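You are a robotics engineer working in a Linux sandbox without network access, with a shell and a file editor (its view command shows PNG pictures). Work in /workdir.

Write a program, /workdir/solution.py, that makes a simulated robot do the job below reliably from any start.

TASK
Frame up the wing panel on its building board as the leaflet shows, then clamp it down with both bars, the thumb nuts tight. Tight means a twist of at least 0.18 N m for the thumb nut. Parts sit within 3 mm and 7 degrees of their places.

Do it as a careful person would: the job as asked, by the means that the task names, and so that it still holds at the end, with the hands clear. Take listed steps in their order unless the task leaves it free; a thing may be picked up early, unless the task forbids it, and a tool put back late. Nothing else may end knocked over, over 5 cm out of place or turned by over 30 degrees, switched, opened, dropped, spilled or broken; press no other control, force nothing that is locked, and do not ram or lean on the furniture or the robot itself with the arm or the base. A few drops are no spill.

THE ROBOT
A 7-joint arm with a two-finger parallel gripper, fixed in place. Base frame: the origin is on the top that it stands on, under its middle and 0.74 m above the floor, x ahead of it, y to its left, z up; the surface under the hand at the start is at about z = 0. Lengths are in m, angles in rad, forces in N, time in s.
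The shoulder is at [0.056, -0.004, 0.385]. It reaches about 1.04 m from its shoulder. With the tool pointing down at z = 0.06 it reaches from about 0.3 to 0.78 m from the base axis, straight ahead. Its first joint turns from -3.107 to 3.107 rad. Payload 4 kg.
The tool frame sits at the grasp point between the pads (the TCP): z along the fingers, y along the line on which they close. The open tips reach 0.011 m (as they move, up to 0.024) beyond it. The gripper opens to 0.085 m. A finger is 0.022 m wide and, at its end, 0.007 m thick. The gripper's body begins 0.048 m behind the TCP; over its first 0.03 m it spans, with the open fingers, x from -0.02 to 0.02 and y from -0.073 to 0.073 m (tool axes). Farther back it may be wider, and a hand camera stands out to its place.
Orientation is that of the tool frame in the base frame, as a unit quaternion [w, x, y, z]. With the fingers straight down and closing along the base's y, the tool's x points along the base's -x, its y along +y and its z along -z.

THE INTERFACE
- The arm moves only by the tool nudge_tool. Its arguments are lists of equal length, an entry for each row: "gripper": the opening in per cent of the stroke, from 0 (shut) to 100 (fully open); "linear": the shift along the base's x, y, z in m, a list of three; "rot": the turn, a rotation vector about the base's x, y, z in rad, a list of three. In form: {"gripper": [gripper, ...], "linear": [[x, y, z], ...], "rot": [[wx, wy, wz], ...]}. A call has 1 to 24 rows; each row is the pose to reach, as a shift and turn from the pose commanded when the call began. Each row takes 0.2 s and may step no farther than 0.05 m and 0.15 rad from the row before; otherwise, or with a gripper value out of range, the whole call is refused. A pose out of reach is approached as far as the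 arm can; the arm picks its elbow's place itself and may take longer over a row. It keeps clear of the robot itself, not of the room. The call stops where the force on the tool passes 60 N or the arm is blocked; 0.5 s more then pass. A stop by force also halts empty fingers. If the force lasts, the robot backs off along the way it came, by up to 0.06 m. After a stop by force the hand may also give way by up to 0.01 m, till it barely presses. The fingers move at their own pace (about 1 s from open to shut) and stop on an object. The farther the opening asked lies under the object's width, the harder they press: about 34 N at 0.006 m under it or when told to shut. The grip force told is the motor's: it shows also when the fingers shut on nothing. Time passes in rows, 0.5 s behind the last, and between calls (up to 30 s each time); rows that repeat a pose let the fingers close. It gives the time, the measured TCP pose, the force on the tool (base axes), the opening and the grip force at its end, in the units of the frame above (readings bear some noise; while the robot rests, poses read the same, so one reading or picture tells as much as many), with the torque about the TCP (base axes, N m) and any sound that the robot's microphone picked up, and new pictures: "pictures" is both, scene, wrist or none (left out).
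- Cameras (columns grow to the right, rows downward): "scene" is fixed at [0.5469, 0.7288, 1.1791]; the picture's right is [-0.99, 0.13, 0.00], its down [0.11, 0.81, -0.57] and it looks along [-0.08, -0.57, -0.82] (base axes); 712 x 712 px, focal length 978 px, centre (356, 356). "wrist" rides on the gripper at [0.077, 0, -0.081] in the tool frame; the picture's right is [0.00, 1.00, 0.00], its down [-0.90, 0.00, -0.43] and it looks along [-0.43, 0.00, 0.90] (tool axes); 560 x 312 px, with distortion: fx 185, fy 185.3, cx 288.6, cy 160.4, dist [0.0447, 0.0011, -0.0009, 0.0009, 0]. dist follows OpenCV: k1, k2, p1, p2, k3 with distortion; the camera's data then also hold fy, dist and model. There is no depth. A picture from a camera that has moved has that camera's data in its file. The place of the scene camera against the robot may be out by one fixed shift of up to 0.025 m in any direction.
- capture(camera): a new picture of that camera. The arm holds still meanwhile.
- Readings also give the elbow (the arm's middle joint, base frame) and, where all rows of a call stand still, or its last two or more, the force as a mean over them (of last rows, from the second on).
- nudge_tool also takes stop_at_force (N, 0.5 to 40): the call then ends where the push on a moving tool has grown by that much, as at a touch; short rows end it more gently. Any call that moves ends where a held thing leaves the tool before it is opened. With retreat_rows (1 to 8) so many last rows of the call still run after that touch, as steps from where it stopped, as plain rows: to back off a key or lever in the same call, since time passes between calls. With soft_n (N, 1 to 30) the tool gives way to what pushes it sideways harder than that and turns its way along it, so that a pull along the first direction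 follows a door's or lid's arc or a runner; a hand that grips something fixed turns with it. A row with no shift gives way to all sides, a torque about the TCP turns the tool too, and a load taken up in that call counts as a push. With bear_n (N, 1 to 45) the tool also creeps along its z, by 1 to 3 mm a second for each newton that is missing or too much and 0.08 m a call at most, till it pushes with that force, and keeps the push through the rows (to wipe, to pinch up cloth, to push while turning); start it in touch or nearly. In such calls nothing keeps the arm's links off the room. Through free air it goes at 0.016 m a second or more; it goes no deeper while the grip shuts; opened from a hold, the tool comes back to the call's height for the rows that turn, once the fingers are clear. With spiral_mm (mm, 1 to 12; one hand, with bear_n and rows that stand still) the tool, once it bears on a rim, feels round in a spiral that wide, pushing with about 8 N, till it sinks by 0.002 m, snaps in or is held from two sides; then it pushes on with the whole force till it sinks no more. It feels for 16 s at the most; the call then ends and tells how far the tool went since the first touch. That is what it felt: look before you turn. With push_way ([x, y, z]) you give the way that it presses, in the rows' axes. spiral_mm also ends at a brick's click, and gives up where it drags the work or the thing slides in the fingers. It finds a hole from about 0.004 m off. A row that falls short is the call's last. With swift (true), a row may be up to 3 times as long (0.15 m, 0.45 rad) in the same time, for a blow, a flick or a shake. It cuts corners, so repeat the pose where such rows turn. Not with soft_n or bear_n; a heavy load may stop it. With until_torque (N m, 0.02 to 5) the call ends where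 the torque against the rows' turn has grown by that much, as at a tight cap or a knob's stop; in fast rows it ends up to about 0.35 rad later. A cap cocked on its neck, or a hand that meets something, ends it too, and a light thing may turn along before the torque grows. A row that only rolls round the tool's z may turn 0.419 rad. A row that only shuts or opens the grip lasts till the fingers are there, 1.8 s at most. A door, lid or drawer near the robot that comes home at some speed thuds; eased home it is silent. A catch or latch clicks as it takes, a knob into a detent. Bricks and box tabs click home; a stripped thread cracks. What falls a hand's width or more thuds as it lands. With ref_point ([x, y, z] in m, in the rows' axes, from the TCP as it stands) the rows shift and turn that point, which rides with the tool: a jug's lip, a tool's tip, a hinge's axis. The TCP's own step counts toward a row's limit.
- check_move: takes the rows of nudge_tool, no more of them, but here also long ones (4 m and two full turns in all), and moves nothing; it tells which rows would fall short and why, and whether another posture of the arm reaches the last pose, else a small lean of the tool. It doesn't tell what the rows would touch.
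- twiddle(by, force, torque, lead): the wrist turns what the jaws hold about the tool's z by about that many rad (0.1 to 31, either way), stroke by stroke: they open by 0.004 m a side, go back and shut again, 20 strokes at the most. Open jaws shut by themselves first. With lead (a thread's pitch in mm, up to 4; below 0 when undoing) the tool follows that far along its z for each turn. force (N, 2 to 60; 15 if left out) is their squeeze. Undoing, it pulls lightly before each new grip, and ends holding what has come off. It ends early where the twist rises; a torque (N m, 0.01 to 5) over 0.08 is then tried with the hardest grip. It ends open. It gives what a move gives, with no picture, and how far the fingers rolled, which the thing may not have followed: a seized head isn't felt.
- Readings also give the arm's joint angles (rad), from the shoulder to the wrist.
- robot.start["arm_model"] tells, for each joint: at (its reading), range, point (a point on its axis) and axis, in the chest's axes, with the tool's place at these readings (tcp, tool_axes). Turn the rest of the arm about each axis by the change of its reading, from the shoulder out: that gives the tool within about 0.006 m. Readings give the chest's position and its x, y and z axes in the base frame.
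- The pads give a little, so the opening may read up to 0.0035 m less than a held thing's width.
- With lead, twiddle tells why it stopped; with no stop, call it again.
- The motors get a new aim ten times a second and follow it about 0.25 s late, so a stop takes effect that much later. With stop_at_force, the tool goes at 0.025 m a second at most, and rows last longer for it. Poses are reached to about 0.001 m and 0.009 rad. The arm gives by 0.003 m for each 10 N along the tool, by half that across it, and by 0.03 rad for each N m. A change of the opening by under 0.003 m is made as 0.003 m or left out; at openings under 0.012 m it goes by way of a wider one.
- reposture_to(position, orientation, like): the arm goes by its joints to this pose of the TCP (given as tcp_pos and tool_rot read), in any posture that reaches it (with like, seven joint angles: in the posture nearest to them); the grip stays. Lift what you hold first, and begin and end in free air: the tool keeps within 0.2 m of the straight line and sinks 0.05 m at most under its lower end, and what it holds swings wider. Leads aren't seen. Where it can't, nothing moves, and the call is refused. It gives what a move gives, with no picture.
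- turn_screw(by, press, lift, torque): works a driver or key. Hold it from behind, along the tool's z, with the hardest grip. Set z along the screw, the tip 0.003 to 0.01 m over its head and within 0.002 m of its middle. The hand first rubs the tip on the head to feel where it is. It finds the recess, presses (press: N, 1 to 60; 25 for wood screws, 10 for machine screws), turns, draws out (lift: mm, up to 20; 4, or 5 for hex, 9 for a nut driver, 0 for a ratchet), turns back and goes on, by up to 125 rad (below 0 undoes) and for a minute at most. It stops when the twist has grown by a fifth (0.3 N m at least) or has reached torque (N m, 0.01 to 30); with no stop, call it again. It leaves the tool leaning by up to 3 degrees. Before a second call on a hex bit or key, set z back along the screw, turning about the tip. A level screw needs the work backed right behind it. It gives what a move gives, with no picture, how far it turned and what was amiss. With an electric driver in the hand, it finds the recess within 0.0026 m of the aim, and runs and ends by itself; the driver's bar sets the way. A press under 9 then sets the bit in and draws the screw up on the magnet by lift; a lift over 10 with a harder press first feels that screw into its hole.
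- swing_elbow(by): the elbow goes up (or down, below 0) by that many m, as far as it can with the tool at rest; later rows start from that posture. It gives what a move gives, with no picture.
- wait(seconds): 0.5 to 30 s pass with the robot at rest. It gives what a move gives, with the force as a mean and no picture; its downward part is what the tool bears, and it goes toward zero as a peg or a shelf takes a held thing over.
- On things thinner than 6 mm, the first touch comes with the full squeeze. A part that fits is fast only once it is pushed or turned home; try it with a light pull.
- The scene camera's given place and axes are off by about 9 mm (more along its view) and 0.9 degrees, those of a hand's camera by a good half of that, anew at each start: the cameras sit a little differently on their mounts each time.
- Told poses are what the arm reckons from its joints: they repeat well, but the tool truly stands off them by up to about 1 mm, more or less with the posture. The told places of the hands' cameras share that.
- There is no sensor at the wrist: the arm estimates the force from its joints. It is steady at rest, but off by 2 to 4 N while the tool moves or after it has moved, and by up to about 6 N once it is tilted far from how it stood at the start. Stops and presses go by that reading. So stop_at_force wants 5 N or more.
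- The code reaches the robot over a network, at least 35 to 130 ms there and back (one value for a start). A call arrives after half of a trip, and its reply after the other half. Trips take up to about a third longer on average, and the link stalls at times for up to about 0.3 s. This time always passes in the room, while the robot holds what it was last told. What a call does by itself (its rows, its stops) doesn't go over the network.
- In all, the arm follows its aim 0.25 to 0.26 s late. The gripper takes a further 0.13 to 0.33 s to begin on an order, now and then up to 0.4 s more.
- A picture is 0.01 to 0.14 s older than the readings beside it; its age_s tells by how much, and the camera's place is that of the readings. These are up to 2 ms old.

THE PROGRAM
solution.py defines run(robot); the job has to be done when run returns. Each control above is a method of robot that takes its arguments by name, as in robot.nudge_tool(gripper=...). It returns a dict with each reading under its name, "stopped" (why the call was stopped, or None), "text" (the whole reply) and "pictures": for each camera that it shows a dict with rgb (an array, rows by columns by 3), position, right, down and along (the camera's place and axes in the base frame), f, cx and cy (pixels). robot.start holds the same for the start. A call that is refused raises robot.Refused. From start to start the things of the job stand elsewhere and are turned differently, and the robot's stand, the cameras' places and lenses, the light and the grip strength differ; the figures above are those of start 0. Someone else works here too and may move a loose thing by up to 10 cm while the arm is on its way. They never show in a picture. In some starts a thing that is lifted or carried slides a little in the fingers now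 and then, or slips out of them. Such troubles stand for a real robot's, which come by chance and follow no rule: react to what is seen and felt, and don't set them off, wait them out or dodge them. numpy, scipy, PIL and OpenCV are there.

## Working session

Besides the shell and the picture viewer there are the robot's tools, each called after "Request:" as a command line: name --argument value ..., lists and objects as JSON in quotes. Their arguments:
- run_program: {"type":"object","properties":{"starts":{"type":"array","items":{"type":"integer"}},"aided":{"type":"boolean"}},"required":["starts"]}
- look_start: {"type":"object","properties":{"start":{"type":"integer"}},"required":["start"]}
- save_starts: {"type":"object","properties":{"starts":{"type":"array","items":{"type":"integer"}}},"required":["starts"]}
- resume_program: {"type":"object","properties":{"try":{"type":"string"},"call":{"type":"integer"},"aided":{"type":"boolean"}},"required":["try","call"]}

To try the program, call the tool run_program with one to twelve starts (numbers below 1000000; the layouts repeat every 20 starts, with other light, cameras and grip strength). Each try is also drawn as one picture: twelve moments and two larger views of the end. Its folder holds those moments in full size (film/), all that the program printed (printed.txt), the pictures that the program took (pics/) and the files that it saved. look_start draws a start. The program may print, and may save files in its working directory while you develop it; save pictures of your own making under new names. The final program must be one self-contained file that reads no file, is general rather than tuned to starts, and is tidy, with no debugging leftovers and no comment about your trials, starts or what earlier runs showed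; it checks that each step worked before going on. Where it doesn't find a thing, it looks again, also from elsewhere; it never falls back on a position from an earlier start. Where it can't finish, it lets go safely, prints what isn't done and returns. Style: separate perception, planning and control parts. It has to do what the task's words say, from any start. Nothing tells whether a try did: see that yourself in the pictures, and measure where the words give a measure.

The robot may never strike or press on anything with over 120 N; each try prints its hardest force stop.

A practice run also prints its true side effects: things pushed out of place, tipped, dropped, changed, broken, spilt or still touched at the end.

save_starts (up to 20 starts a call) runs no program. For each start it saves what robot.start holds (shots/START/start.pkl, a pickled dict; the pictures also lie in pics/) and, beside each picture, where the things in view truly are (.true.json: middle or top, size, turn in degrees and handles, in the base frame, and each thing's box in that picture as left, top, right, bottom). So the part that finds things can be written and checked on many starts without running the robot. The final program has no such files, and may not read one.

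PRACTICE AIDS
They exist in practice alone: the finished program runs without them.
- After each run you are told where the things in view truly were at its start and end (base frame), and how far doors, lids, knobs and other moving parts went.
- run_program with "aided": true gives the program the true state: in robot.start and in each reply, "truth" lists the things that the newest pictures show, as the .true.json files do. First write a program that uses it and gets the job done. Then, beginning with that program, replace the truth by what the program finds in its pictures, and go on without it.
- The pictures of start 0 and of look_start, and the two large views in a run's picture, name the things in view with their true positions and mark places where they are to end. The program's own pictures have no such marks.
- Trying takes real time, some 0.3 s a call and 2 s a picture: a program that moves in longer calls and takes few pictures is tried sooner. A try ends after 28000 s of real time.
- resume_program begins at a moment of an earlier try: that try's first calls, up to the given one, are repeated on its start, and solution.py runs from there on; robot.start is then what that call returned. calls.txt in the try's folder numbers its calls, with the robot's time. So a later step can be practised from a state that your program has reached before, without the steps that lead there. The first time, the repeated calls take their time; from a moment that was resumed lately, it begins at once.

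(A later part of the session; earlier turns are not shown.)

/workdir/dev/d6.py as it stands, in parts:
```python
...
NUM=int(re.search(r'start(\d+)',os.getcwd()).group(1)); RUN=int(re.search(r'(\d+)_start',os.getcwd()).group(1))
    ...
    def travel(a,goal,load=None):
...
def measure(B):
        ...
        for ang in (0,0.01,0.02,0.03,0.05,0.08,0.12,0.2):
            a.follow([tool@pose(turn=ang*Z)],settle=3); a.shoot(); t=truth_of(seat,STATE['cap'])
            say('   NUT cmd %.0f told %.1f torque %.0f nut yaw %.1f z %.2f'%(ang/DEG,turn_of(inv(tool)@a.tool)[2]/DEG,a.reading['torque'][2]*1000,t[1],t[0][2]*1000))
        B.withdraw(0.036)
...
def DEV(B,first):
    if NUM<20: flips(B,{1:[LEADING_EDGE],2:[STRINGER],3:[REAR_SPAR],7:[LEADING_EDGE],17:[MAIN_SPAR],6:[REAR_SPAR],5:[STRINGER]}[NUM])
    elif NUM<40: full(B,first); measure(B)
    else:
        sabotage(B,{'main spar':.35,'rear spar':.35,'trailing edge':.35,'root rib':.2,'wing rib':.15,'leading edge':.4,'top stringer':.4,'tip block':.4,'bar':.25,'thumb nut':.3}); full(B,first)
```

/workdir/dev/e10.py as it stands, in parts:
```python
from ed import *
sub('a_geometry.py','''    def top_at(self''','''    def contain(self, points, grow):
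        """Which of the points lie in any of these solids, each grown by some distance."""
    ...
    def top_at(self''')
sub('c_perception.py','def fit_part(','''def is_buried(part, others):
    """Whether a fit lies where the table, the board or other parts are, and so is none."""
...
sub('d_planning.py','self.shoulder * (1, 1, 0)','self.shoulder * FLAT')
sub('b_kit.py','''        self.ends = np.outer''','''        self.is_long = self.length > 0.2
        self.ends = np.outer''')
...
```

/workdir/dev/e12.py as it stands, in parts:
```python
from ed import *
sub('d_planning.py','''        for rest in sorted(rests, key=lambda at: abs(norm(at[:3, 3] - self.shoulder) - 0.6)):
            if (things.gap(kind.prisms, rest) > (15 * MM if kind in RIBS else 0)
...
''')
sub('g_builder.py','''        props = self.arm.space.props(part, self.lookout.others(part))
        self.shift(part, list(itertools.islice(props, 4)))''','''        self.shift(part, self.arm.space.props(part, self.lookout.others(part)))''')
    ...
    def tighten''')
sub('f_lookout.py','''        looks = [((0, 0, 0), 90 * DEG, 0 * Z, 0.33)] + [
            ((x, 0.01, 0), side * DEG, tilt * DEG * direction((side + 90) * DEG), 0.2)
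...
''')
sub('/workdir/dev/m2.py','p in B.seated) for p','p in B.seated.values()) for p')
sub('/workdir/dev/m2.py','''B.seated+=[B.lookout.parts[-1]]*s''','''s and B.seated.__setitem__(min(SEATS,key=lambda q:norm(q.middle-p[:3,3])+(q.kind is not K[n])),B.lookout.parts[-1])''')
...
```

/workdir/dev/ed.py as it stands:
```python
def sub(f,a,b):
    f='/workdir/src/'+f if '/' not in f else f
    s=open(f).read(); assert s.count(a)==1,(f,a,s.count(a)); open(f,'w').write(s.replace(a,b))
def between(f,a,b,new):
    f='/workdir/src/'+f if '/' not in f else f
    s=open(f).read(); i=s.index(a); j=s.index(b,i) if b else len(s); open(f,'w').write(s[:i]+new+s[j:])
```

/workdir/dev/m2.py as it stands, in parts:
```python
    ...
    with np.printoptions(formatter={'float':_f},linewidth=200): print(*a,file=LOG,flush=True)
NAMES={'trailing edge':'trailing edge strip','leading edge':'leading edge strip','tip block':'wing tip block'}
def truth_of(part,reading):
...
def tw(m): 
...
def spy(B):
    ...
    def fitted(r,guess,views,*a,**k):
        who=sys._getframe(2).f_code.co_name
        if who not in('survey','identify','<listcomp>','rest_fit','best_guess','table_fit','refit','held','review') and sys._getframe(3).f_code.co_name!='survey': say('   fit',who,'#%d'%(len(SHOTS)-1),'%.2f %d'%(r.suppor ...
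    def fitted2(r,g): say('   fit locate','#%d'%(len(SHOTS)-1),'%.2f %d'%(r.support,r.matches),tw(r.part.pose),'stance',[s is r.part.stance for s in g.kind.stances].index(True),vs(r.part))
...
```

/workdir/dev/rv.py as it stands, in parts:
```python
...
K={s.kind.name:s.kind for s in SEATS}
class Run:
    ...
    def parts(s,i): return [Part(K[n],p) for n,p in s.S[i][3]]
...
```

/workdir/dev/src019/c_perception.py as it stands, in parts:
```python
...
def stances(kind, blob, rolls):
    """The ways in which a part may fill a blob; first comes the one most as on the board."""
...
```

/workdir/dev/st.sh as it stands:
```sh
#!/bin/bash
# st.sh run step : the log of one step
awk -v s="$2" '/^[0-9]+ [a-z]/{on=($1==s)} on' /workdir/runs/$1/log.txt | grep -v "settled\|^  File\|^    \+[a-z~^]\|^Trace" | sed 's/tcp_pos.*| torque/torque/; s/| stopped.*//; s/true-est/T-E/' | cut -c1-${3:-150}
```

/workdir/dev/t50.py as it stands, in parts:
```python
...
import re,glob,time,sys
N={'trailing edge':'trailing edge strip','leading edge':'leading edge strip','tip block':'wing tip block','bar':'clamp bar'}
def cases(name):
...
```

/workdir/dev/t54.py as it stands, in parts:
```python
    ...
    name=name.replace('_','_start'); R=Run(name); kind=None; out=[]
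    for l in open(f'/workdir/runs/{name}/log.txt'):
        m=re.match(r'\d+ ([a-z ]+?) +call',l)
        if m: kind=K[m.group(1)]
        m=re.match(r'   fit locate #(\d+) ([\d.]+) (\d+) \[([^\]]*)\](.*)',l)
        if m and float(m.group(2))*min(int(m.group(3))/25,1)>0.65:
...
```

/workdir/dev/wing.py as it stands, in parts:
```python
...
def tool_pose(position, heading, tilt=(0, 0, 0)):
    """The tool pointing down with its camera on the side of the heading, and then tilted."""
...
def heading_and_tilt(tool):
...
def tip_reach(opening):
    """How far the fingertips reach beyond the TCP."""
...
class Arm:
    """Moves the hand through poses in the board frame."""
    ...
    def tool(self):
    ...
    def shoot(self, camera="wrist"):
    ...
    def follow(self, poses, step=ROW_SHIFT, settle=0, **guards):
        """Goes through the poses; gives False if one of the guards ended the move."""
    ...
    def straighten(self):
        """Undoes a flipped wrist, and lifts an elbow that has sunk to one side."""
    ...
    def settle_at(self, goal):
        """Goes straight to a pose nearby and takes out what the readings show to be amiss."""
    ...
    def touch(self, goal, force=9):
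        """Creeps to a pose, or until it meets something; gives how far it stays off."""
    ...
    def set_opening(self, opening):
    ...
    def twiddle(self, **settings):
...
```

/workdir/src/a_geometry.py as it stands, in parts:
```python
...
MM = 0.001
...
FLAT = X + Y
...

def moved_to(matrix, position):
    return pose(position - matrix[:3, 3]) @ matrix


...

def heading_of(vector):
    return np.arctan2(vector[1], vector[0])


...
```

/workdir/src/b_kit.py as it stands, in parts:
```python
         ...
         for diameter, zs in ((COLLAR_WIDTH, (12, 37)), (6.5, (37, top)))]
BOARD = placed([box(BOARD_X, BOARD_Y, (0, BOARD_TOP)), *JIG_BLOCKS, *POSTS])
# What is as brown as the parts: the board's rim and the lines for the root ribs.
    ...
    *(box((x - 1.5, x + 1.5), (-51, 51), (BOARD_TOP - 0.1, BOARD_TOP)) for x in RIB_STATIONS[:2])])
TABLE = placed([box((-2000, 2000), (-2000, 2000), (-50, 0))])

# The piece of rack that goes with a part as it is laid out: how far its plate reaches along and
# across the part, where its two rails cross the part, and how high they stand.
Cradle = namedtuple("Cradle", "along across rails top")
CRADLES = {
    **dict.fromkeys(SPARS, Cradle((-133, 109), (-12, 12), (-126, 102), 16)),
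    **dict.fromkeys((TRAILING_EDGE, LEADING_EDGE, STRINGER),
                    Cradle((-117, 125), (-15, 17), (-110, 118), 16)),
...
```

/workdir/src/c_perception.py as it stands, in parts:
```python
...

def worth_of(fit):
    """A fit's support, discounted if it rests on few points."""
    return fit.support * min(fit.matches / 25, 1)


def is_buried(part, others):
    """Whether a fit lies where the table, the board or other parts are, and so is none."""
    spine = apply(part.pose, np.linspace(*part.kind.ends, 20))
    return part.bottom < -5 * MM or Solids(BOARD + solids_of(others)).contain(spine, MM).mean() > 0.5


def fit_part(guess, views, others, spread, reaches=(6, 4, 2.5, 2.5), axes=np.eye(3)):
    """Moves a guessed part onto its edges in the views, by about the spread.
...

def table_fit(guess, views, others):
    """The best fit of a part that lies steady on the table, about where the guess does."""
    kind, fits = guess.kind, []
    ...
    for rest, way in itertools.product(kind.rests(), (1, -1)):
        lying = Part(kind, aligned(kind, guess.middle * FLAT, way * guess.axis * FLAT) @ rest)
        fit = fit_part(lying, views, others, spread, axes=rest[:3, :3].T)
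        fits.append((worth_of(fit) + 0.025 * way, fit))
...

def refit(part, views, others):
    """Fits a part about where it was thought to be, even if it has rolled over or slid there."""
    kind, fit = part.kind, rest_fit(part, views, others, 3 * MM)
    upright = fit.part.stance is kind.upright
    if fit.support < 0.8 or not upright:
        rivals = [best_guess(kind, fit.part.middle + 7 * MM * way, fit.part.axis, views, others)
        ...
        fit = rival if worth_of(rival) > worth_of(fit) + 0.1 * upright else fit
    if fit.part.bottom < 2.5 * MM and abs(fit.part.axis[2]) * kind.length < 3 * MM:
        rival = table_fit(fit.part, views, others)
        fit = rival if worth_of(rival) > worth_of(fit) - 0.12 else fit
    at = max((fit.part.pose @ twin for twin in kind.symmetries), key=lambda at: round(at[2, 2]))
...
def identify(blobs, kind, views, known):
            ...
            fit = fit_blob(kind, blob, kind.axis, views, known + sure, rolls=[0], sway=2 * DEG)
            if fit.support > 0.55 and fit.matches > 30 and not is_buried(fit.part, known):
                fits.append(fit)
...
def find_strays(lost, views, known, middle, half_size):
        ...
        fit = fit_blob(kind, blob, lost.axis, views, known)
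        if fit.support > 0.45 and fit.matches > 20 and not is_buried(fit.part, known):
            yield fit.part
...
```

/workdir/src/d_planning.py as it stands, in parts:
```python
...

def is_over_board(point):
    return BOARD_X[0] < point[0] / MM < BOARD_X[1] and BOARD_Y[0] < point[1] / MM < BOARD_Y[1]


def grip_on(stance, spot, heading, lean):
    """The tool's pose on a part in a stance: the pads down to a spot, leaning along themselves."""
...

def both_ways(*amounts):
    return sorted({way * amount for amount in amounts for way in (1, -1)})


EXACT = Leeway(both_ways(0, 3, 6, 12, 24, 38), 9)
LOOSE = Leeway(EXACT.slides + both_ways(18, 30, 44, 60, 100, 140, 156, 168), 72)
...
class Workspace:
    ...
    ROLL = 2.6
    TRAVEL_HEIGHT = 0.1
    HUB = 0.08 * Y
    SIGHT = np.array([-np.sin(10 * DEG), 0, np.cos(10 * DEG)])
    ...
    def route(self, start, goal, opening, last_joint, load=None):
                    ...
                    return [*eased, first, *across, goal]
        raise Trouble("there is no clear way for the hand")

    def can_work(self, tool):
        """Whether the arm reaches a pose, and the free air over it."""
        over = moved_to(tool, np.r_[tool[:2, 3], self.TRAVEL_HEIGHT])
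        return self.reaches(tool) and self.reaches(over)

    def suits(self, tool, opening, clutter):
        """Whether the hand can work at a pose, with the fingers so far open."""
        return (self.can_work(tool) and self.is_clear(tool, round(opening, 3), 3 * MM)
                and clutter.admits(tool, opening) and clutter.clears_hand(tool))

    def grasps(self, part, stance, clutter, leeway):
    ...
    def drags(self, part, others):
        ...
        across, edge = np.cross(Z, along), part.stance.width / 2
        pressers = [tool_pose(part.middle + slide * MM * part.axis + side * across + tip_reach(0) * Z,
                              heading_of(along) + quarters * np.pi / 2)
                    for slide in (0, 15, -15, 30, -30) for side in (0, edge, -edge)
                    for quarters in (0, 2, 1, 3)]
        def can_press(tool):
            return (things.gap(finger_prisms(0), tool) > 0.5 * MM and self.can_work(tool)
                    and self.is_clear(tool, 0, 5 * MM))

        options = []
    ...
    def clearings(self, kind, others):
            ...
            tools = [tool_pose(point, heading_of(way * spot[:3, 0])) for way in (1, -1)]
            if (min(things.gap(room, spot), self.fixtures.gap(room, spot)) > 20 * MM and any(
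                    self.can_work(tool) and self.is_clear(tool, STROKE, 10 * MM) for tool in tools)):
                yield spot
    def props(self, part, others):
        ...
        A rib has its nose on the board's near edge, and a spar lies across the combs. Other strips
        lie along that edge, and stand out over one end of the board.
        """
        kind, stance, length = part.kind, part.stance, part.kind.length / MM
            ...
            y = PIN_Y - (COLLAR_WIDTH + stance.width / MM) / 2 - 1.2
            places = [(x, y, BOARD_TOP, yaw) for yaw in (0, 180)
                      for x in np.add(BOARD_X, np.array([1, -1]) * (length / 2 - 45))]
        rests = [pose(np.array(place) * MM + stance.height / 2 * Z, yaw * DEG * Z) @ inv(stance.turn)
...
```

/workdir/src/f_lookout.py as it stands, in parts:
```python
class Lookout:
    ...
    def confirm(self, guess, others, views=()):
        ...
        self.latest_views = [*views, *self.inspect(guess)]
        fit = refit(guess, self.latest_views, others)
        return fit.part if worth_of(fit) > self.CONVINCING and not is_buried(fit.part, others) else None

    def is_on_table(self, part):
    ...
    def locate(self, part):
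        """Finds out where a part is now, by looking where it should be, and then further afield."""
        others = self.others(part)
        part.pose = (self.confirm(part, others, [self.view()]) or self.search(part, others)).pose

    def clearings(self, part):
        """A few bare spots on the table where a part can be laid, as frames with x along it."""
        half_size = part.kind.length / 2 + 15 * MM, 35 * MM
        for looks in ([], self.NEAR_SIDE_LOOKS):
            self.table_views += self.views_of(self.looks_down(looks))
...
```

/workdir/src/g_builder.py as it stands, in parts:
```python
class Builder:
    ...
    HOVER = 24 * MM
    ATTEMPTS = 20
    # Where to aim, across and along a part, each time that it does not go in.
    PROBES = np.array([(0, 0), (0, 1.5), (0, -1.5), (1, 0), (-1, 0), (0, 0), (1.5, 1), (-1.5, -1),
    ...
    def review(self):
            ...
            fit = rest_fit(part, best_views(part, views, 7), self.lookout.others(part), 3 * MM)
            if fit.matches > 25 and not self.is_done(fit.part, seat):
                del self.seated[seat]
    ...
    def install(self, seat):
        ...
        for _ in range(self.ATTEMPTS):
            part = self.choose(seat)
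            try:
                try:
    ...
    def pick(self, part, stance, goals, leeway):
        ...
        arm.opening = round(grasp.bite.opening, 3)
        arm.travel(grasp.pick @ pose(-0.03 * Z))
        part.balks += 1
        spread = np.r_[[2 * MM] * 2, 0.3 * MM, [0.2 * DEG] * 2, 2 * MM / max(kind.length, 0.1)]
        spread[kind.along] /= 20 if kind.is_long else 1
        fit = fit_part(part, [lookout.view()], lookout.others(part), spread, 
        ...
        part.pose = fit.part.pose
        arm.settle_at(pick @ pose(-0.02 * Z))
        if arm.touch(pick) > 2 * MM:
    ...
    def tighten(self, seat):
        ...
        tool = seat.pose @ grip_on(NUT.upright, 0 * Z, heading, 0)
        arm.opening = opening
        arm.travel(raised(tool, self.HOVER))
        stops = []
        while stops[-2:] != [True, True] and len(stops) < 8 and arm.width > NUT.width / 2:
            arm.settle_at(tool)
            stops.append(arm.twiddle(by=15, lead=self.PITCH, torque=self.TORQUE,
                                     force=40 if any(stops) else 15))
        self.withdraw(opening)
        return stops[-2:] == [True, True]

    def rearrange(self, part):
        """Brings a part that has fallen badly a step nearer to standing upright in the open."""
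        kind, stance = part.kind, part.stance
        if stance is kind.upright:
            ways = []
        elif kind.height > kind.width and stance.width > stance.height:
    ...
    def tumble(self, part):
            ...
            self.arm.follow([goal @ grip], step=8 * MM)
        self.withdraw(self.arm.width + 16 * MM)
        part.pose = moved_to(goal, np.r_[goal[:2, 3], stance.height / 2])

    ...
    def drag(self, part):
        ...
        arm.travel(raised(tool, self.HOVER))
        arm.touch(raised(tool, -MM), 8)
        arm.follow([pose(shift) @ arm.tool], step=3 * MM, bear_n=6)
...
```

```bash
cd /workdir/dev; ./st.sh 029_start44 18 150 | grep -v twiddle; ./st.sh 029_start44 0 150 | head -24; ./st.sh 029_start45 19 130 | grep "locate\|WAY\|DROP" | cut -c1-110
```

```text
18 thumb nut call 733 t 1008.8
   grasp [285.6 279.0 6.8] [0.0 0.0 21.7 -2.1 -0.0 -0.0 36.5 0.0]
   fit pick #219 0.76 29 [0.1 0.1 -0.0 0.0 0.0 -0.0] 
   touch [-0.5 0.1 -0.1] [0.4 0.1 -0.4]  call 738
   shut 25.6
   SABOTAGE 3 of 52 [276.5 275.3 100.5]
   DROPPED sabotage call 741
   fit locate #222 0.04 4 [282.9 283.6 76.6 0.0 0.0 88.1] stance 0 
   fit locate #228 0.84 64 [285.9 278.5 9.1 11.9 27.6 133.8] stance 0 
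   SEARCH [285.9 278.5 9.1 11.9 27.6 133.8]
   misfit 460.7 x [415.9 193.5 -42.4 11.9 27.6 133.8] | seat 
   grasp [326.0 182.3 12.0] [-0.0 -0.0 21.7 69.9 -0.0 0.0 36.5 0.0]
   fit pick #229 0.68 26 [-0.4 -0.6 0.0 -0.0 0.0 0.0] 
   touch [-0.3 0.1 -0.7] [-0.9 -1.4 -1.2]  call 768
   shut 25.6
   held #230 [0.0 -0.0 0.0 -0.0 0.0 0.0] 
   touch [-0.7 -0.1 0.8] [0.6 -0.3 -0.7]  call 774
   fit locate #233 0.91 40 [-130.1 84.8 51.6 0.0 0.0 -0.2] stance 0 
   misfit 0.3 x [-0.1 -0.2 0.1 0.0 0.0 -0.2] | seat 
0 main spar call 64 t 109.9
   grasp [-3.8 173.1 19.7] [0.0 -0.0 18.1 -180.0 -0.0 0.0 10.0 0.0]
   fit pick #29 0.98 88 [0.0 0.3 0.0 0.1 -0.0 -0.0] T-E [-0.4 -0.3 0.3] yaw 0.0 tilt 0.0
   touch [0.2 -0.1 -0.5] [-0.2 -1.5 0.2]  call 69
   shut 2.9
   SABOTAGE 3 of 10 [-3.6 141.0 100.0]
   DROPPED sabotage call 72
   fit locate #34 0.66 116 [-4.8 165.7 102.2 -0.1 173.1 48.6] stance 2 T-E [0.6 7.4 -82.2] yaw 0.0 tilt 0.0
   misfit 436.1 x [-0.8 186.7 76.2 -0.1 173.1 48.6] | seat T-E [-0.2 194.1 -6.0] yaw 0.0 tilt 0.0
   CLEARING [-190.0 -135.0] 4
   CLEARING [-190.0 -135.0] 4
   grasp [-4.8 165.7 102.2] [-8.4 -0.0 -15.1 -180.0 31.4 -0.2 14.0 0.0]
   fit pick #35 0.61 36 [0.0 -3.5 -0.0 0.0 0.0 0.1] T-E [0.6 10.4 -80.4] yaw 0.1 tilt 0.0
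   touch [0.0 0.2 0.1] [1.5 -0.6 -0.1]  call 88
   shut 0.0
   DROPPED the fingers did not shut on the part call 92
   WAY tumble
   fit locate #40 0.66 92 [-1.2 174.0 78.0 0.1 -175.3 40.4] stance 2 T-E [-3.0 -0.9 -58.0] yaw -0.1 tilt 0.0
   misfit 438.1 x [2.8 195.0 52.0 0.1 -175.3 40.4] | seat T-E [-0.2 194.1 -6.0] yaw 0.0 tilt 0.0
   CLEARING [-190.0 -135.0] 4
   CLEARING [-190.0 -135.0] 4
   grasp [-1.2 174.0 78.0] [-8.4 -0.0 -15.1 -179.9 -25.9 0.1 14.0 0.0]
   fit pick #41 0.63 26 [-0.0 1.0 -0.0 -0.0 0.0 0.0] T-E [-3.0 -1.8 -57.5] yaw -0.0 tilt 0.0
   touch [-0.2 0.3 -0.5] [0.1 -1.8 0.3]  call 109
   WAY tumble
   fit locate #196 0.27 36 [-140.3 -133.9 16.2 -0.1 59.6 -9.0] stance 3 
   fit locate #202 0.91 69 [-129.2 -136.8 6.2 -1.9 -180.0 0.0] stance 2 
   WAY tumble
   fit locate #206 0.40 46 [-143.1 -133.2 9.1 0.0 0.0 -11.5] stance 0 
   fit locate #212 0.93 71 [-136.9 -137.0 6.4 -5.4 -179.9 0.0] stance 2 
   DROPPED the part slipped out of the fingers call 728
   WAY tumble
   fit locate #216 0.00 0 [-154.7 -135.4 38.5 158.3 -15.3 74.0] stance 1 
   fit locate #222 0.92 81 [-78.8 -113.7 11.6 5.8 91.9 36.2] stance 3 
   WAY tumble
   fit locate #226 0.98 134 [-151.3 -131.1 12.3 7.4 89.8 -7.4] stance 3 
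   WAY tumble
   fit locate #230 0.96 131 [-150.4 -136.0 12.3 9.5 89.6 -9.5] stance 3 
   WAY tumble
   fit locate #234 0.97 131 [-144.0 -137.3 12.3 -8.3 -89.7 -8.3] stance 1 
   WAY tumble
   fit locate #238 0.94 130 [-145.8 -137.9 11.9 123.0 -8.8 123.0] stance 1 
   WAY tumble
   fit locate #242 0.26 35 [-135.9 -136.1 21.8 154.5 -9.3 -78.3] stance 3 
   fit locate #248 0.99 75 [-128.6 -139.9 9.2 -0.3 -29.4 176.2] stance 0 
   DROPPED the part slipped out of the fingers call 856
   fit locate #252 0.97 105 [-128.0 -124.3 8.5 -33.1 -25.9 169.1] stance 0 
   fit locate #257 0.25 14 [99.1 89.7 72.9 0.5 45.0 1.3] stance 0 
   fit locate #263 0.73 43 [105.6 116.2 7.9 21.8 4.4 17.3] stance 0 
   WAY drag
   fit locate #266 0.86 98 [130.8 126.4 7.2 10.1 3.1 16.7] stance 0 
   fit locate #271 0.96 45 [97.9 84.6 52.0 0.0 0.0 0.4] stance 0 
```

```bash
cd /workdir/dev; cp -r ../src src029; cat > e13.py <<'EOF'
from ed import *
# perception
sub('c_perception.py','''def worth_of(fit):
    """A fit's support, discounted if it rests on few points."""
    return fit.support * min(fit.matches / 25, 1)


def is_buried(part, others):
    """Whether a fit lies where the table, the board or other parts are, and so is none."""
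    spine = apply(part.pose, np.linspace(*part.kind.ends, 20))
    return part.bottom < -5 * MM or Solids(BOARD + solids_of(others)).contain(spine, MM).mean() > 0.5
''','''def worth_of(fit):
    """A fit's support, discounted if it rests on few points or is sunk in the ground."""
    sunk = -GROUND.gap(fit.part.kind.prisms, fit.part.pose) / MM
    return fit.support * min(fit.matches / 25, 1) - 0.03 * max(sunk - 2, 0)


def is_possible(part, others):
    """Whether a part can lie so: neither within other things nor far from all of them."""
    things = Solids(TABLE + BOARD + solids_of(others))
    spine = apply(part.pose, np.linspace(*part.kind.ends, 20))
    return things.contain(spine, MM / 2).mean() < 0.5 and things.gap(part.kind.prisms, part.pose) < 20 * MM
''')
sub('c_perception.py','''def table_fit(guess, views, others):
    """The best fit of a part that lies steady on the table, about where the guess does."""''','''def steady_fit(guess, level, views, others):
    """The best fit of a part that lies steady on a level top, about where the guess does."""''')
sub('c_perception.py','''        lying = Part(kind, aligned(kind, guess.middle * FLAT, way * guess.axis * FLAT) @ rest)
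        fit = fit_part(lying, views, others, spread, axes=rest[:3, :3].T)''','''        at = raised(aligned(kind, guess.middle * FLAT, way * guess.axis * FLAT) @ rest, level)
        fit = fit_part(Part(kind, at), views, others, spread, axes=rest[:3, :3].T)''')
sub('c_perception.py','''def refit(part, views, others):
    """Fits a part about where it was thought to be, even if it has rolled over or slid there."""
    kind, fit = part.kind, rest_fit(part, views, others, 3 * MM)
    upright = fit.part.stance is kind.upright
''','''def slid_fit(fit, views, others):
    """A long part's fit, moved along itself if that clearly suits its ends better."""
    kind = fit.part.kind
    rivals = [rest_fit(Part(kind, fit.part.pose @ pose(slide * MM * kind.axis)), views, others, 3 * MM)
              for slide in both_ways(*range(10, 61, 10))]
    return max([fit, *rivals], key=lambda rival: (
        rival.matches * (2 - 1 / max(rival.support, 0.1)) + 12 * (rival is fit)))


def refit(part, views, others, ground):
    """Fits a part about where it was thought to be, even if it has rolled over or slid there."""
    kind, fit = part.kind, rest_fit(part, views, others, 3 * MM)
    if kind.is_long and not is_over_board(fit.part.middle):
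        fit = slid_fit(fit, views, others)
    upright = fit.part.stance is kind.upright
''')
sub('c_perception.py','''    if fit.part.bottom < 2.5 * MM and abs(fit.part.axis[2]) * kind.length < 3 * MM:
        rival = table_fit(fit.part, views, others)
''','''    level = ground.top_at(fit.part.middle)
    if fit.part.bottom < level + 2.5 * MM and abs(fit.part.axis[2]) * kind.length < 3 * MM:
        rival = steady_fit(fit.part, level, views, others)
''')
sub('c_perception.py','fit.matches > 30 and not is_buried(fit.part, known)','fit.matches > 30 and is_possible(fit.part, known)')
sub('c_perception.py','fit.matches > 20 and not is_buried(fit.part, known)','fit.matches > 20 and is_possible(fit.part, known)')
sub('b_kit.py','''TABLE = placed([box((-2000, 2000), (-2000, 2000), (-50, 0))])
''','''TABLE = placed([box((-2000, 2000), (-2000, 2000), (-50, 0))])
GROUND = Solids(TABLE + BOARD[:1])


def is_over_board(point):
    return BOARD_X[0] < point[0] / MM < BOARD_X[1] and BOARD_Y[0] < point[1] / MM < BOARD_Y[1]

''')
sub('d_planning.py','''def is_over_board(point):
    return BOARD_X[0] < point[0] / MM < BOARD_X[1] and BOARD_Y[0] < point[1] / MM < BOARD_Y[1]


''','')
sub('d_planning.py','''def both_ways(*amounts):
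    return sorted({way * amount for amount in amounts for way in (1, -1)})


''','')
sub('a_geometry.py','''def heading_of(vector):''','''def both_ways(*amounts):
    return sorted({way * amount for amount in amounts for way in (1, -1)})


def heading_of(vector):''')
sub('f_lookout.py','''        fit = refit(guess, self.latest_views, others)
        return fit.part if worth_of(fit) > self.CONVINCING and not is_buried(fit.part, others) else None
''','''        fit = refit(guess, self.latest_views, others, Clutter(self.arm.space.racks, others).ground)
        return fit.part if worth_of(fit) > self.CONVINCING and is_possible(fit.part, others) else None
''')
sub('f_lookout.py','''        """Finds out where a part is now, by looking where it should be, and then further afield."""
        others = self.others(part)
        part.pose = (self.confirm(part, others, [self.view()]) or self.search(part, others)).pose
''','''        """Finds out where a part is now, by looking where it should be, and then further afield.

        A part that the fingers keep missing is looked for afresh in any case.
        """
        others = self.others(part)
        found = self.confirm(part, others, [self.view()])
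        part.pose = (found if found and part.balks % 3 < 2 else self.search(part, others)).pose
''')
# planning
sub('d_planning.py','''    def can_work(self, tool):
        """Whether the arm reaches a pose, and the free air over it."""
        over = moved_to(tool, np.r_[tool[:2, 3], self.TRAVEL_HEIGHT])
        return self.reaches(tool) and self.reaches(over)

    def suits(self, tool, opening, clutter):
        """Whether the hand can work at a pose, with the fingers so far open."""
        return (self.can_work(tool) and self.is_clear(tool, round(opening, 3), 3 * MM)
                and clutter.admits(tool, opening) and clutter.clears_hand(tool))
''','''    def can_work(self, tool, opening, margin):
        """Whether the hand can get to a pose from the free air over it, and back there."""
        tools = [tool] + [moved_to(tool, np.r_[at[:2, 3], self.TRAVEL_HEIGHT])
                          for at in (tool, backed(tool, self.APPROACH))]
        return (all(map(self.reaches, tools))
                and all(self.is_clear(at, round(opening, 3), margin) for at in tools))

    def suits(self, tool, opening, clutter):
        """Whether the hand can work at a pose, with the fingers so far open."""
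        return (self.can_work(tool, opening, 3 * MM) and clutter.admits(tool, opening)
                and clutter.clears_hand(tool))
''')
sub('d_planning.py','''    TRAVEL_HEIGHT = 0.1
''','''    TRAVEL_HEIGHT, APPROACH = 0.1, 0.03
''')
sub('d_planning.py','''            return (things.gap(finger_prisms(0), tool) > 0.5 * MM and self.can_work(tool)
                    and self.is_clear(tool, 0, 5 * MM))
''','''            return things.gap(finger_prisms(0), tool) > 0.5 * MM and self.can_work(tool, 0, 5 * MM)
''')
sub('d_planning.py','''            if (min(things.gap(room, spot), self.fixtures.gap(room, spot)) > 20 * MM and any(
                    self.can_work(tool) and self.is_clear(tool, STROKE, 10 * MM) for tool in tools)):''','''            if (min(things.gap(room, spot), self.fixtures.gap(room, spot)) > 20 * MM
                    and any(self.can_work(tool, STROKE, 10 * MM) for tool in tools)):''')
sub('d_planning.py','raise Trouble("there is no clear way for the hand")','raise Setback("there is no clear way for the hand")')
sub('d_planning.py','''        lie along that edge, and stand out over one end of the board.
''','''        lie along that edge, stand out over one end of the board, and must not roll toward the edge.
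''')
sub('d_planning.py','''            places = [(x, y, BOARD_TOP, yaw) for yaw in (0, 180)
                      for x''','''            section = apply(inv(stance.turn), kind.corners - kind.balance)
            base = section[section[:, 2] < section[:, 2].min() + 0.1 * MM, 1]
            places = [(x, y, BOARD_TOP, yaw) for yaw, way in ((0, 1), (180, -1))
                      if (way * base).min() < -2 * MM
                      for x''')
sub('a_geometry.py','''def moved_to(''','''def backed(tool, distance):
    return tool @ pose(-distance * Z)


def moved_to(''')
# builder
sub('g_builder.py','''        arm.travel(grasp.pick @ pose(-0.03 * Z))
        part.balks += 1
''','''        part.balks += 1
        arm.travel(backed(grasp.pick, Workspace.APPROACH))
''')
sub('g_builder.py','pick @ pose(-0.02 * Z)','backed(pick, 0.02)')
sub('g_builder.py','''        self.withdraw(self.arm.width + 16 * MM)
''','''        self.arm.set_opening(self.arm.width + 16 * MM)
        self.arm.follow([backed(goal @ grip, 2 * Workspace.APPROACH)], step=15 * MM)
''')
sub('g_builder.py','''        arm.opening = opening
        arm.travel(raised(tool, self.HOVER))
        stops = []
        while stops[-2:] != [True, True] and len(stops) < 8 and arm.width > NUT.width / 2:
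            arm.settle_at(tool)
            stops.append(arm.twiddle(by=15, lead=self.PITCH, torque=self.TORQUE,
                                     force=40 if any(stops) else 15))
        self.withdraw(opening)
        return stops[-2:] == [True, True]
''','''        stops = []
        while stops[-2:] != [True, True] and len(stops) < 8:
            arm.opening = opening
            arm.straighten()
            arm.travel(raised(tool, self.HOVER))
            arm.settle_at(tool)
            stops.append(arm.twiddle(by=15, lead=self.PITCH, torque=self.TORQUE,
                                     force=40 if any(stops) else 15))
            if arm.width < NUT.width:
                raise Setback("the fingers have lost the nut")
        self.withdraw(opening)
        return stops[-2:] == [True, True]
''')
sub('g_builder.py','''    ATTEMPTS = 20
''','''    ATTEMPTS, PATIENCE = 20, 3000
''')
sub('g_builder.py','''            part = self.choose(seat)
''','''            if self.arm.reading["time_s"] > self.PATIENCE:
                break
            part = self.choose(seat)
''')
sub('g_builder.py','''            if fit.matches > 25 and not self.is_done(fit.part, seat):''','''            if fit.support < 0.4 or misfit(fit.part, seat) > 2:''')
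sub('/workdir/dev/m2.py',"'table_fit','refit','held','review')","'steady_fit','slid_fit','refit','held','review')")
sub('/workdir/dev/d6.py',"; a.shoot(); t=truth_of(seat,STATE['cap'])","")
sub('/workdir/dev/d6.py',""" nut yaw %.1f z %.2f'%(ang/DEG,turn_of(inv(tool)@a.tool)[2]/DEG,a.reading['torque'][2]*1000,t[1],t[0][2]*1000))""","""'%(ang/DEG,turn_of(inv(tool)@a.tool)[2]/DEG,a.reading['torque'][2]*1000))""")
EOF
python e13.py; bash build.sh
cat > t55.py <<'EOF'
# replay all recorded locates with the present refit
from rv import *
import re,sys,time
N={'trailing edge':'trailing edge strip','leading edge':'leading edge strip','tip block':'wing tip block','bar':'clamp bar'}
for name in sys.argv[1:]:
    name=name.replace('_','_start'); R=Run(name); kind=None; out=[]; n=0; t0=time.time(); last=None
    for l in open(f'/workdir/runs/{name}/log.txt'):
        m=re.match(r'\d+ ([a-z ]+?) +call',l)
        if m: kind=K[m.group(1)]
        m=re.match(r'   fit locate #(\d+) ([\d.]+) (\d+) \[([^\]]*)\](.*)',l)
        if m and float(m.group(2))*min(int(m.group(3))/25,1)>0.65:
            k=int(m.group(1)); t=np.array(m.group(4).split(),float); p=Part(kind,pose(t[:3]/1000,t[3:]*DEG))
            if k+1>=len(R.S) or k>215 and '48' in name or last is not None and norm(last-p.middle)<0.002: continue
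            last=p.middle
            P=R.parts(k+1); me=min((q for q in P if q.kind is kind),key=lambda q:norm(q.middle-p.middle)); O=[q for q in P if q is not me]
            V=[R.view(i) for i in range(k-(3 if kind.is_long else 1),k+1)]; G=Clutter(R.space.racks,O).ground
            for off in (0,0.025) if kind.is_long and not is_over_board(p.middle) else (0,):
                f=refit(Part(kind,p.pose@pose(off*kind.axis)),V,O,G); n+=1
                d=min((tw(inv(p.pose)@f.part.pose@s) for s in kind.symmetries),key=lambda d:norm(d[3:]))
                if norm(d[:3])>2 or norm(d[3:])>12 or worth_of(f)<0.65 or not is_possible(f.part,O): out.append('%d %s off %.0f %s->%.2f %s %s | %s'%(k,kind.name[:6],off*1000,m.group(2),worth_of(f),is_possible(f.part,O),np.round(d),m.group(5)[8:60]))
            R._v={}
    print(name,n,'%.0fs'%(time.time()-t0),*out[:12],sep='\n   ',flush=True)
EOF
(python t55.py 029_1 029_7 029_44 029_45 029_2 > /tmp/a.txt &  python t55.py 029_48 029_49 029_52 029_17 029_3 > /tmp/b.txt; wait); cat /tmp/a.txt /tmp/b.txt
```

```text
029_start1
   3
   7s
   34 leadin off 0 0.99->0.99 True [ 0.  0. -0. 16. -0.  0.] | 3 true-est [-0.3 0.0 -0.7] yaw -0.1 tilt 90.0
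   34 leadin off 25 0.99->0.99 True [ 0.  0. -0. 16. -0.  0.] | 3 true-est [-0.3 0.0 -0.7] yaw -0.1 tilt 90.0
   40 leadin off 0 0.87->0.68 True [  -1.   -1.   -2. -115.   -0.   -0.] | 0 true-est [-0.4 -7.5 -13.6] yaw -0.0 tilt 107.0
029_start7
   7
   11s
   46 leadin off 0 0.97->0.99 True [  0.  -1.   1. -16.   0.  -0.] | 3 true-est [0.2 0.6 -0.8] yaw -0.1 tilt 90.0
   46 leadin off 25 0.97->0.99 True [  0.  -1.   1. -16.   0.  -0.] | 3 true-est [0.2 0.6 -0.8] yaw -0.1 tilt 90.0
029_start44
   37
   22s
   34 main s off 0 0.66->0.73 False [   2.    6.   -8. -103.    0.    0.] | 2 true-est [0.6 7.4 -82.2] yaw 0.0 tilt 0.0
   34 main s off 25 0.66->0.71 False [   8.    4.   -7. -128.   -0.    0.] | 2 true-est [0.6 7.4 -82.2] yaw 0.0 tilt 0.0
   40 main s off 0 0.66->0.71 False [ 0.  0. -0. -0. -0. -0.] | 2 true-est [-3.0 -0.9 -58.0] yaw -0.1 tilt 0.0
   40 main s off 25 0.66->0.71 False [ 0.  0. -0.  0. -0. -0.] | 2 true-est [-3.0 -0.9 -58.0] yaw -0.1 tilt 0.0
029_start45
   38
   9s
   230 thumb  off 0 0.96->1.00 True [  -0.   -0.    3.   -0. -180.   -0.] | 3 
029_start2
   24
   29s
   82 top st off 0 0.99->1.00 True [ 0. -0. -0. 42. -0.  0.] | 3 true-est [0.1 0.0 0.1] yaw -0.1 tilt 90.0
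029_start48
   30
   4s
   195 thumb  off 0 0.96->0.96 True [  -0.    0.    3.   -2. -180.    0.] | 0 
   198 thumb  off 0 0.91->0.93 True [   0.    0.    3. -180.   -1.    0.] | 0 
029_start49
   27
   5s
   155 bar off 0 0.92->0.80 True [-1. -1.  2. -0.  0. -0.] | 0 
029_start52
   25
   3s
   178 thumb  off 0 0.86->0.88 True [ -0.  -1.  -0. -12.  -0.  -3.] | 0 
029_start17
   24
   54s
   64 main s off 0 0.86->0.55 False [-0.  0.  0. -0.  0. -0.] | 3 true-est [-1.3 19.5 15.9] yaw 3.0 tilt 90.0
029_start3
   23
   45s
```

```bash
cd /workdir/dev; python - <<'EOF'
from ed import *
sub('b_kit.py','BOARD = placed([box(BOARD_X, BOARD_Y, (0, BOARD_TOP))','BOARD = placed([box(BOARD_X, BOARD_Y, (-50, BOARD_TOP))')
EOF
bash build.sh; cat > t56.py <<'EOF'
from rv import *
R=Run('029_start52'); k=96; P=R.parts(len(R.S)-1); S=R.space
P=R.parts(max(i for i,s in enumerate(R.S) if s[0]==11)); me=min((q for q in P if q.kind is WING_RIB),key=lambda q:norm(q.middle-(0.21,0.024,0))); O=[q for q in P if q is not me]
for q in O:
    if is_over_board(q.middle): pass
O96=[q for q in R.parts(97) if norm(q.middle-me.middle)>0.003]
V=[R.view(i) for i in (95,96)]; C=Clutter(S.racks,O)
f=refit(me,V,O96,C.ground); print(tw(f.part.pose),worth_of(f),f.support,f.matches)
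def ways(p):
    for st in p.kind.stances:
        g=next(S.grasps(p,st,C,LOOSE),None); print(p.kind.stances.index(st),st is p.stance,g and (np.round(g.bite.spot*1000),np.round(np.degrees(heading_and_tilt(g.pick)[1])),g.bite.opening,g.bite.cost))
    print([(np.round(t[:3,3]*1000),np.round(s*1000)) for t,s in S.drags(p,O)])
ways(f.part)
ways(Part(WING_RIB,pose((0.2136,0.0246,0.008),(0,-38*DEG,0))))
EOF
python t56.py
```

```text
[214.46  24.3    7.73   0.75 -16.86  -0.18] 0.9599272814597513 0.9743589743589743 76
0 True NoneTraceback (most recent call last):
  File "/workdir/dev/t56.py", line 13, in <module>
    ways(f.part)
    ~~~~^^^^^^^^
  File "/workdir/dev/t56.py", line 11, in ways
    g=next(S.grasps(p,st,C,LOOSE),None); print(p.kind.stances.index(st),st is p.stance,g and (np.round(g.bite.spot*1000),np.round(np.degrees(heading_and_tilt(g.pick)[1])),g.bite.opening,g.bite.cost))
                                               ~~~~~~~~~~~~~~~~~~~~^^^^
ValueError: The truth value of an array with more than one element is ambiguous. Use a.any() or a.all()
```

```bash
cd /workdir/dev; sed -i 's/p.kind.stances.index(st),/[s is st for s in p.kind.stances].index(True),/' t56.py; python t56.py
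```

```text
[214.46  24.3    7.73   0.75 -16.86  -0.18] 0.9599272814597513 0.9743589743589743 76
0 True None
1 False None
2 False None
3 False None
[(array([216.,  39.,  32.]), array([ 0., 72.,  0.])), (array([216.,  39.,  32.]), array([12., -0., -0.])), (array([216.,  54.,  32.]), array([ -0., -24.,  -0.]))]
0 True None
1 False None
2 False None
3 False None
[]
```

```bash
cd /workdir/dev; python - <<'EOF'
from ed import *
sub('d_planning.py','''        pressers = [tool_pose(part.middle + slide * MM * part.axis + side * across + tip_reach(0) * Z,
                              heading_of(along) + quarters * np.pi / 2)
''','''        top = apply(part.pose, kind.corners * (1 - kind.axis))[:, 2].max()
        middle = np.r_[part.middle[:2], top - 1.5 * MM + tip_reach(0)]
        pressers = [tool_pose(middle + slide * MM * part.axis + side * across,
                              heading_of(along) + quarters * np.pi / 2)
''')
sub('g_builder.py','arm.touch(raised(tool, -MM), 8)','arm.touch(raised(tool, -6 * MM), 8)')
EOF
bash build.sh; python t56.py; python - <<'EOF'
import re
s=open('/workdir/dev/d6.py').read()
s=s.replace("    if NUM<20:","    t0=time.time(); f=Arm._take\n    def guard(*a):\n        if time.time()-t0>3000: raise RuntimeError('wall clock')\n        return f(*a)\n    Arm._take=guard\n    if NUM<20:")
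s=s.replace("'main spar':.35,'rear spar':.35,'trailing edge':.35,'root rib':.2,'wing rib':.15,'leading edge':.4,'top stringer':.4,'tip block':.4,'bar':.25,'thumb nut':.3","'main spar':.4,'rear spar':.4,'trailing edge':.5,'root rib':.25,'wing rib':.15,'leading edge':.5,'top stringer':.5,'tip block':.35,'bar':.2,'thumb nut':.25")
open('/workdir/dev/d6.py','w').write(s)
EOF
bash mk.sh d6.py && echo built
```

```text
[214.46  24.3    7.73   0.75 -16.86  -0.18] 0.9599272814597513 0.9743589743589743 76
0 True None
1 False None
2 False None
3 False None
[(array([214.,  39.,  40.]), array([ 0., 72.,  0.])), (array([214.,  39.,  40.]), array([12., -0., -0.])), (array([213.,  54.,  40.]), array([ -0., -27.,  -0.])), (array([214.,  39.,  40.]), array([-3.,  0.,  0.]))]
0 True None
1 False None
2 False None
3 False None
[(array([214.,  40.,  39.]), array([ 0., 72.,  0.])), (array([214.,  55.,  39.]), array([ -0., -27.,  -0.])), (array([214.,  40.,  39.]), array([ 9., -0., -0.]))]
built
```

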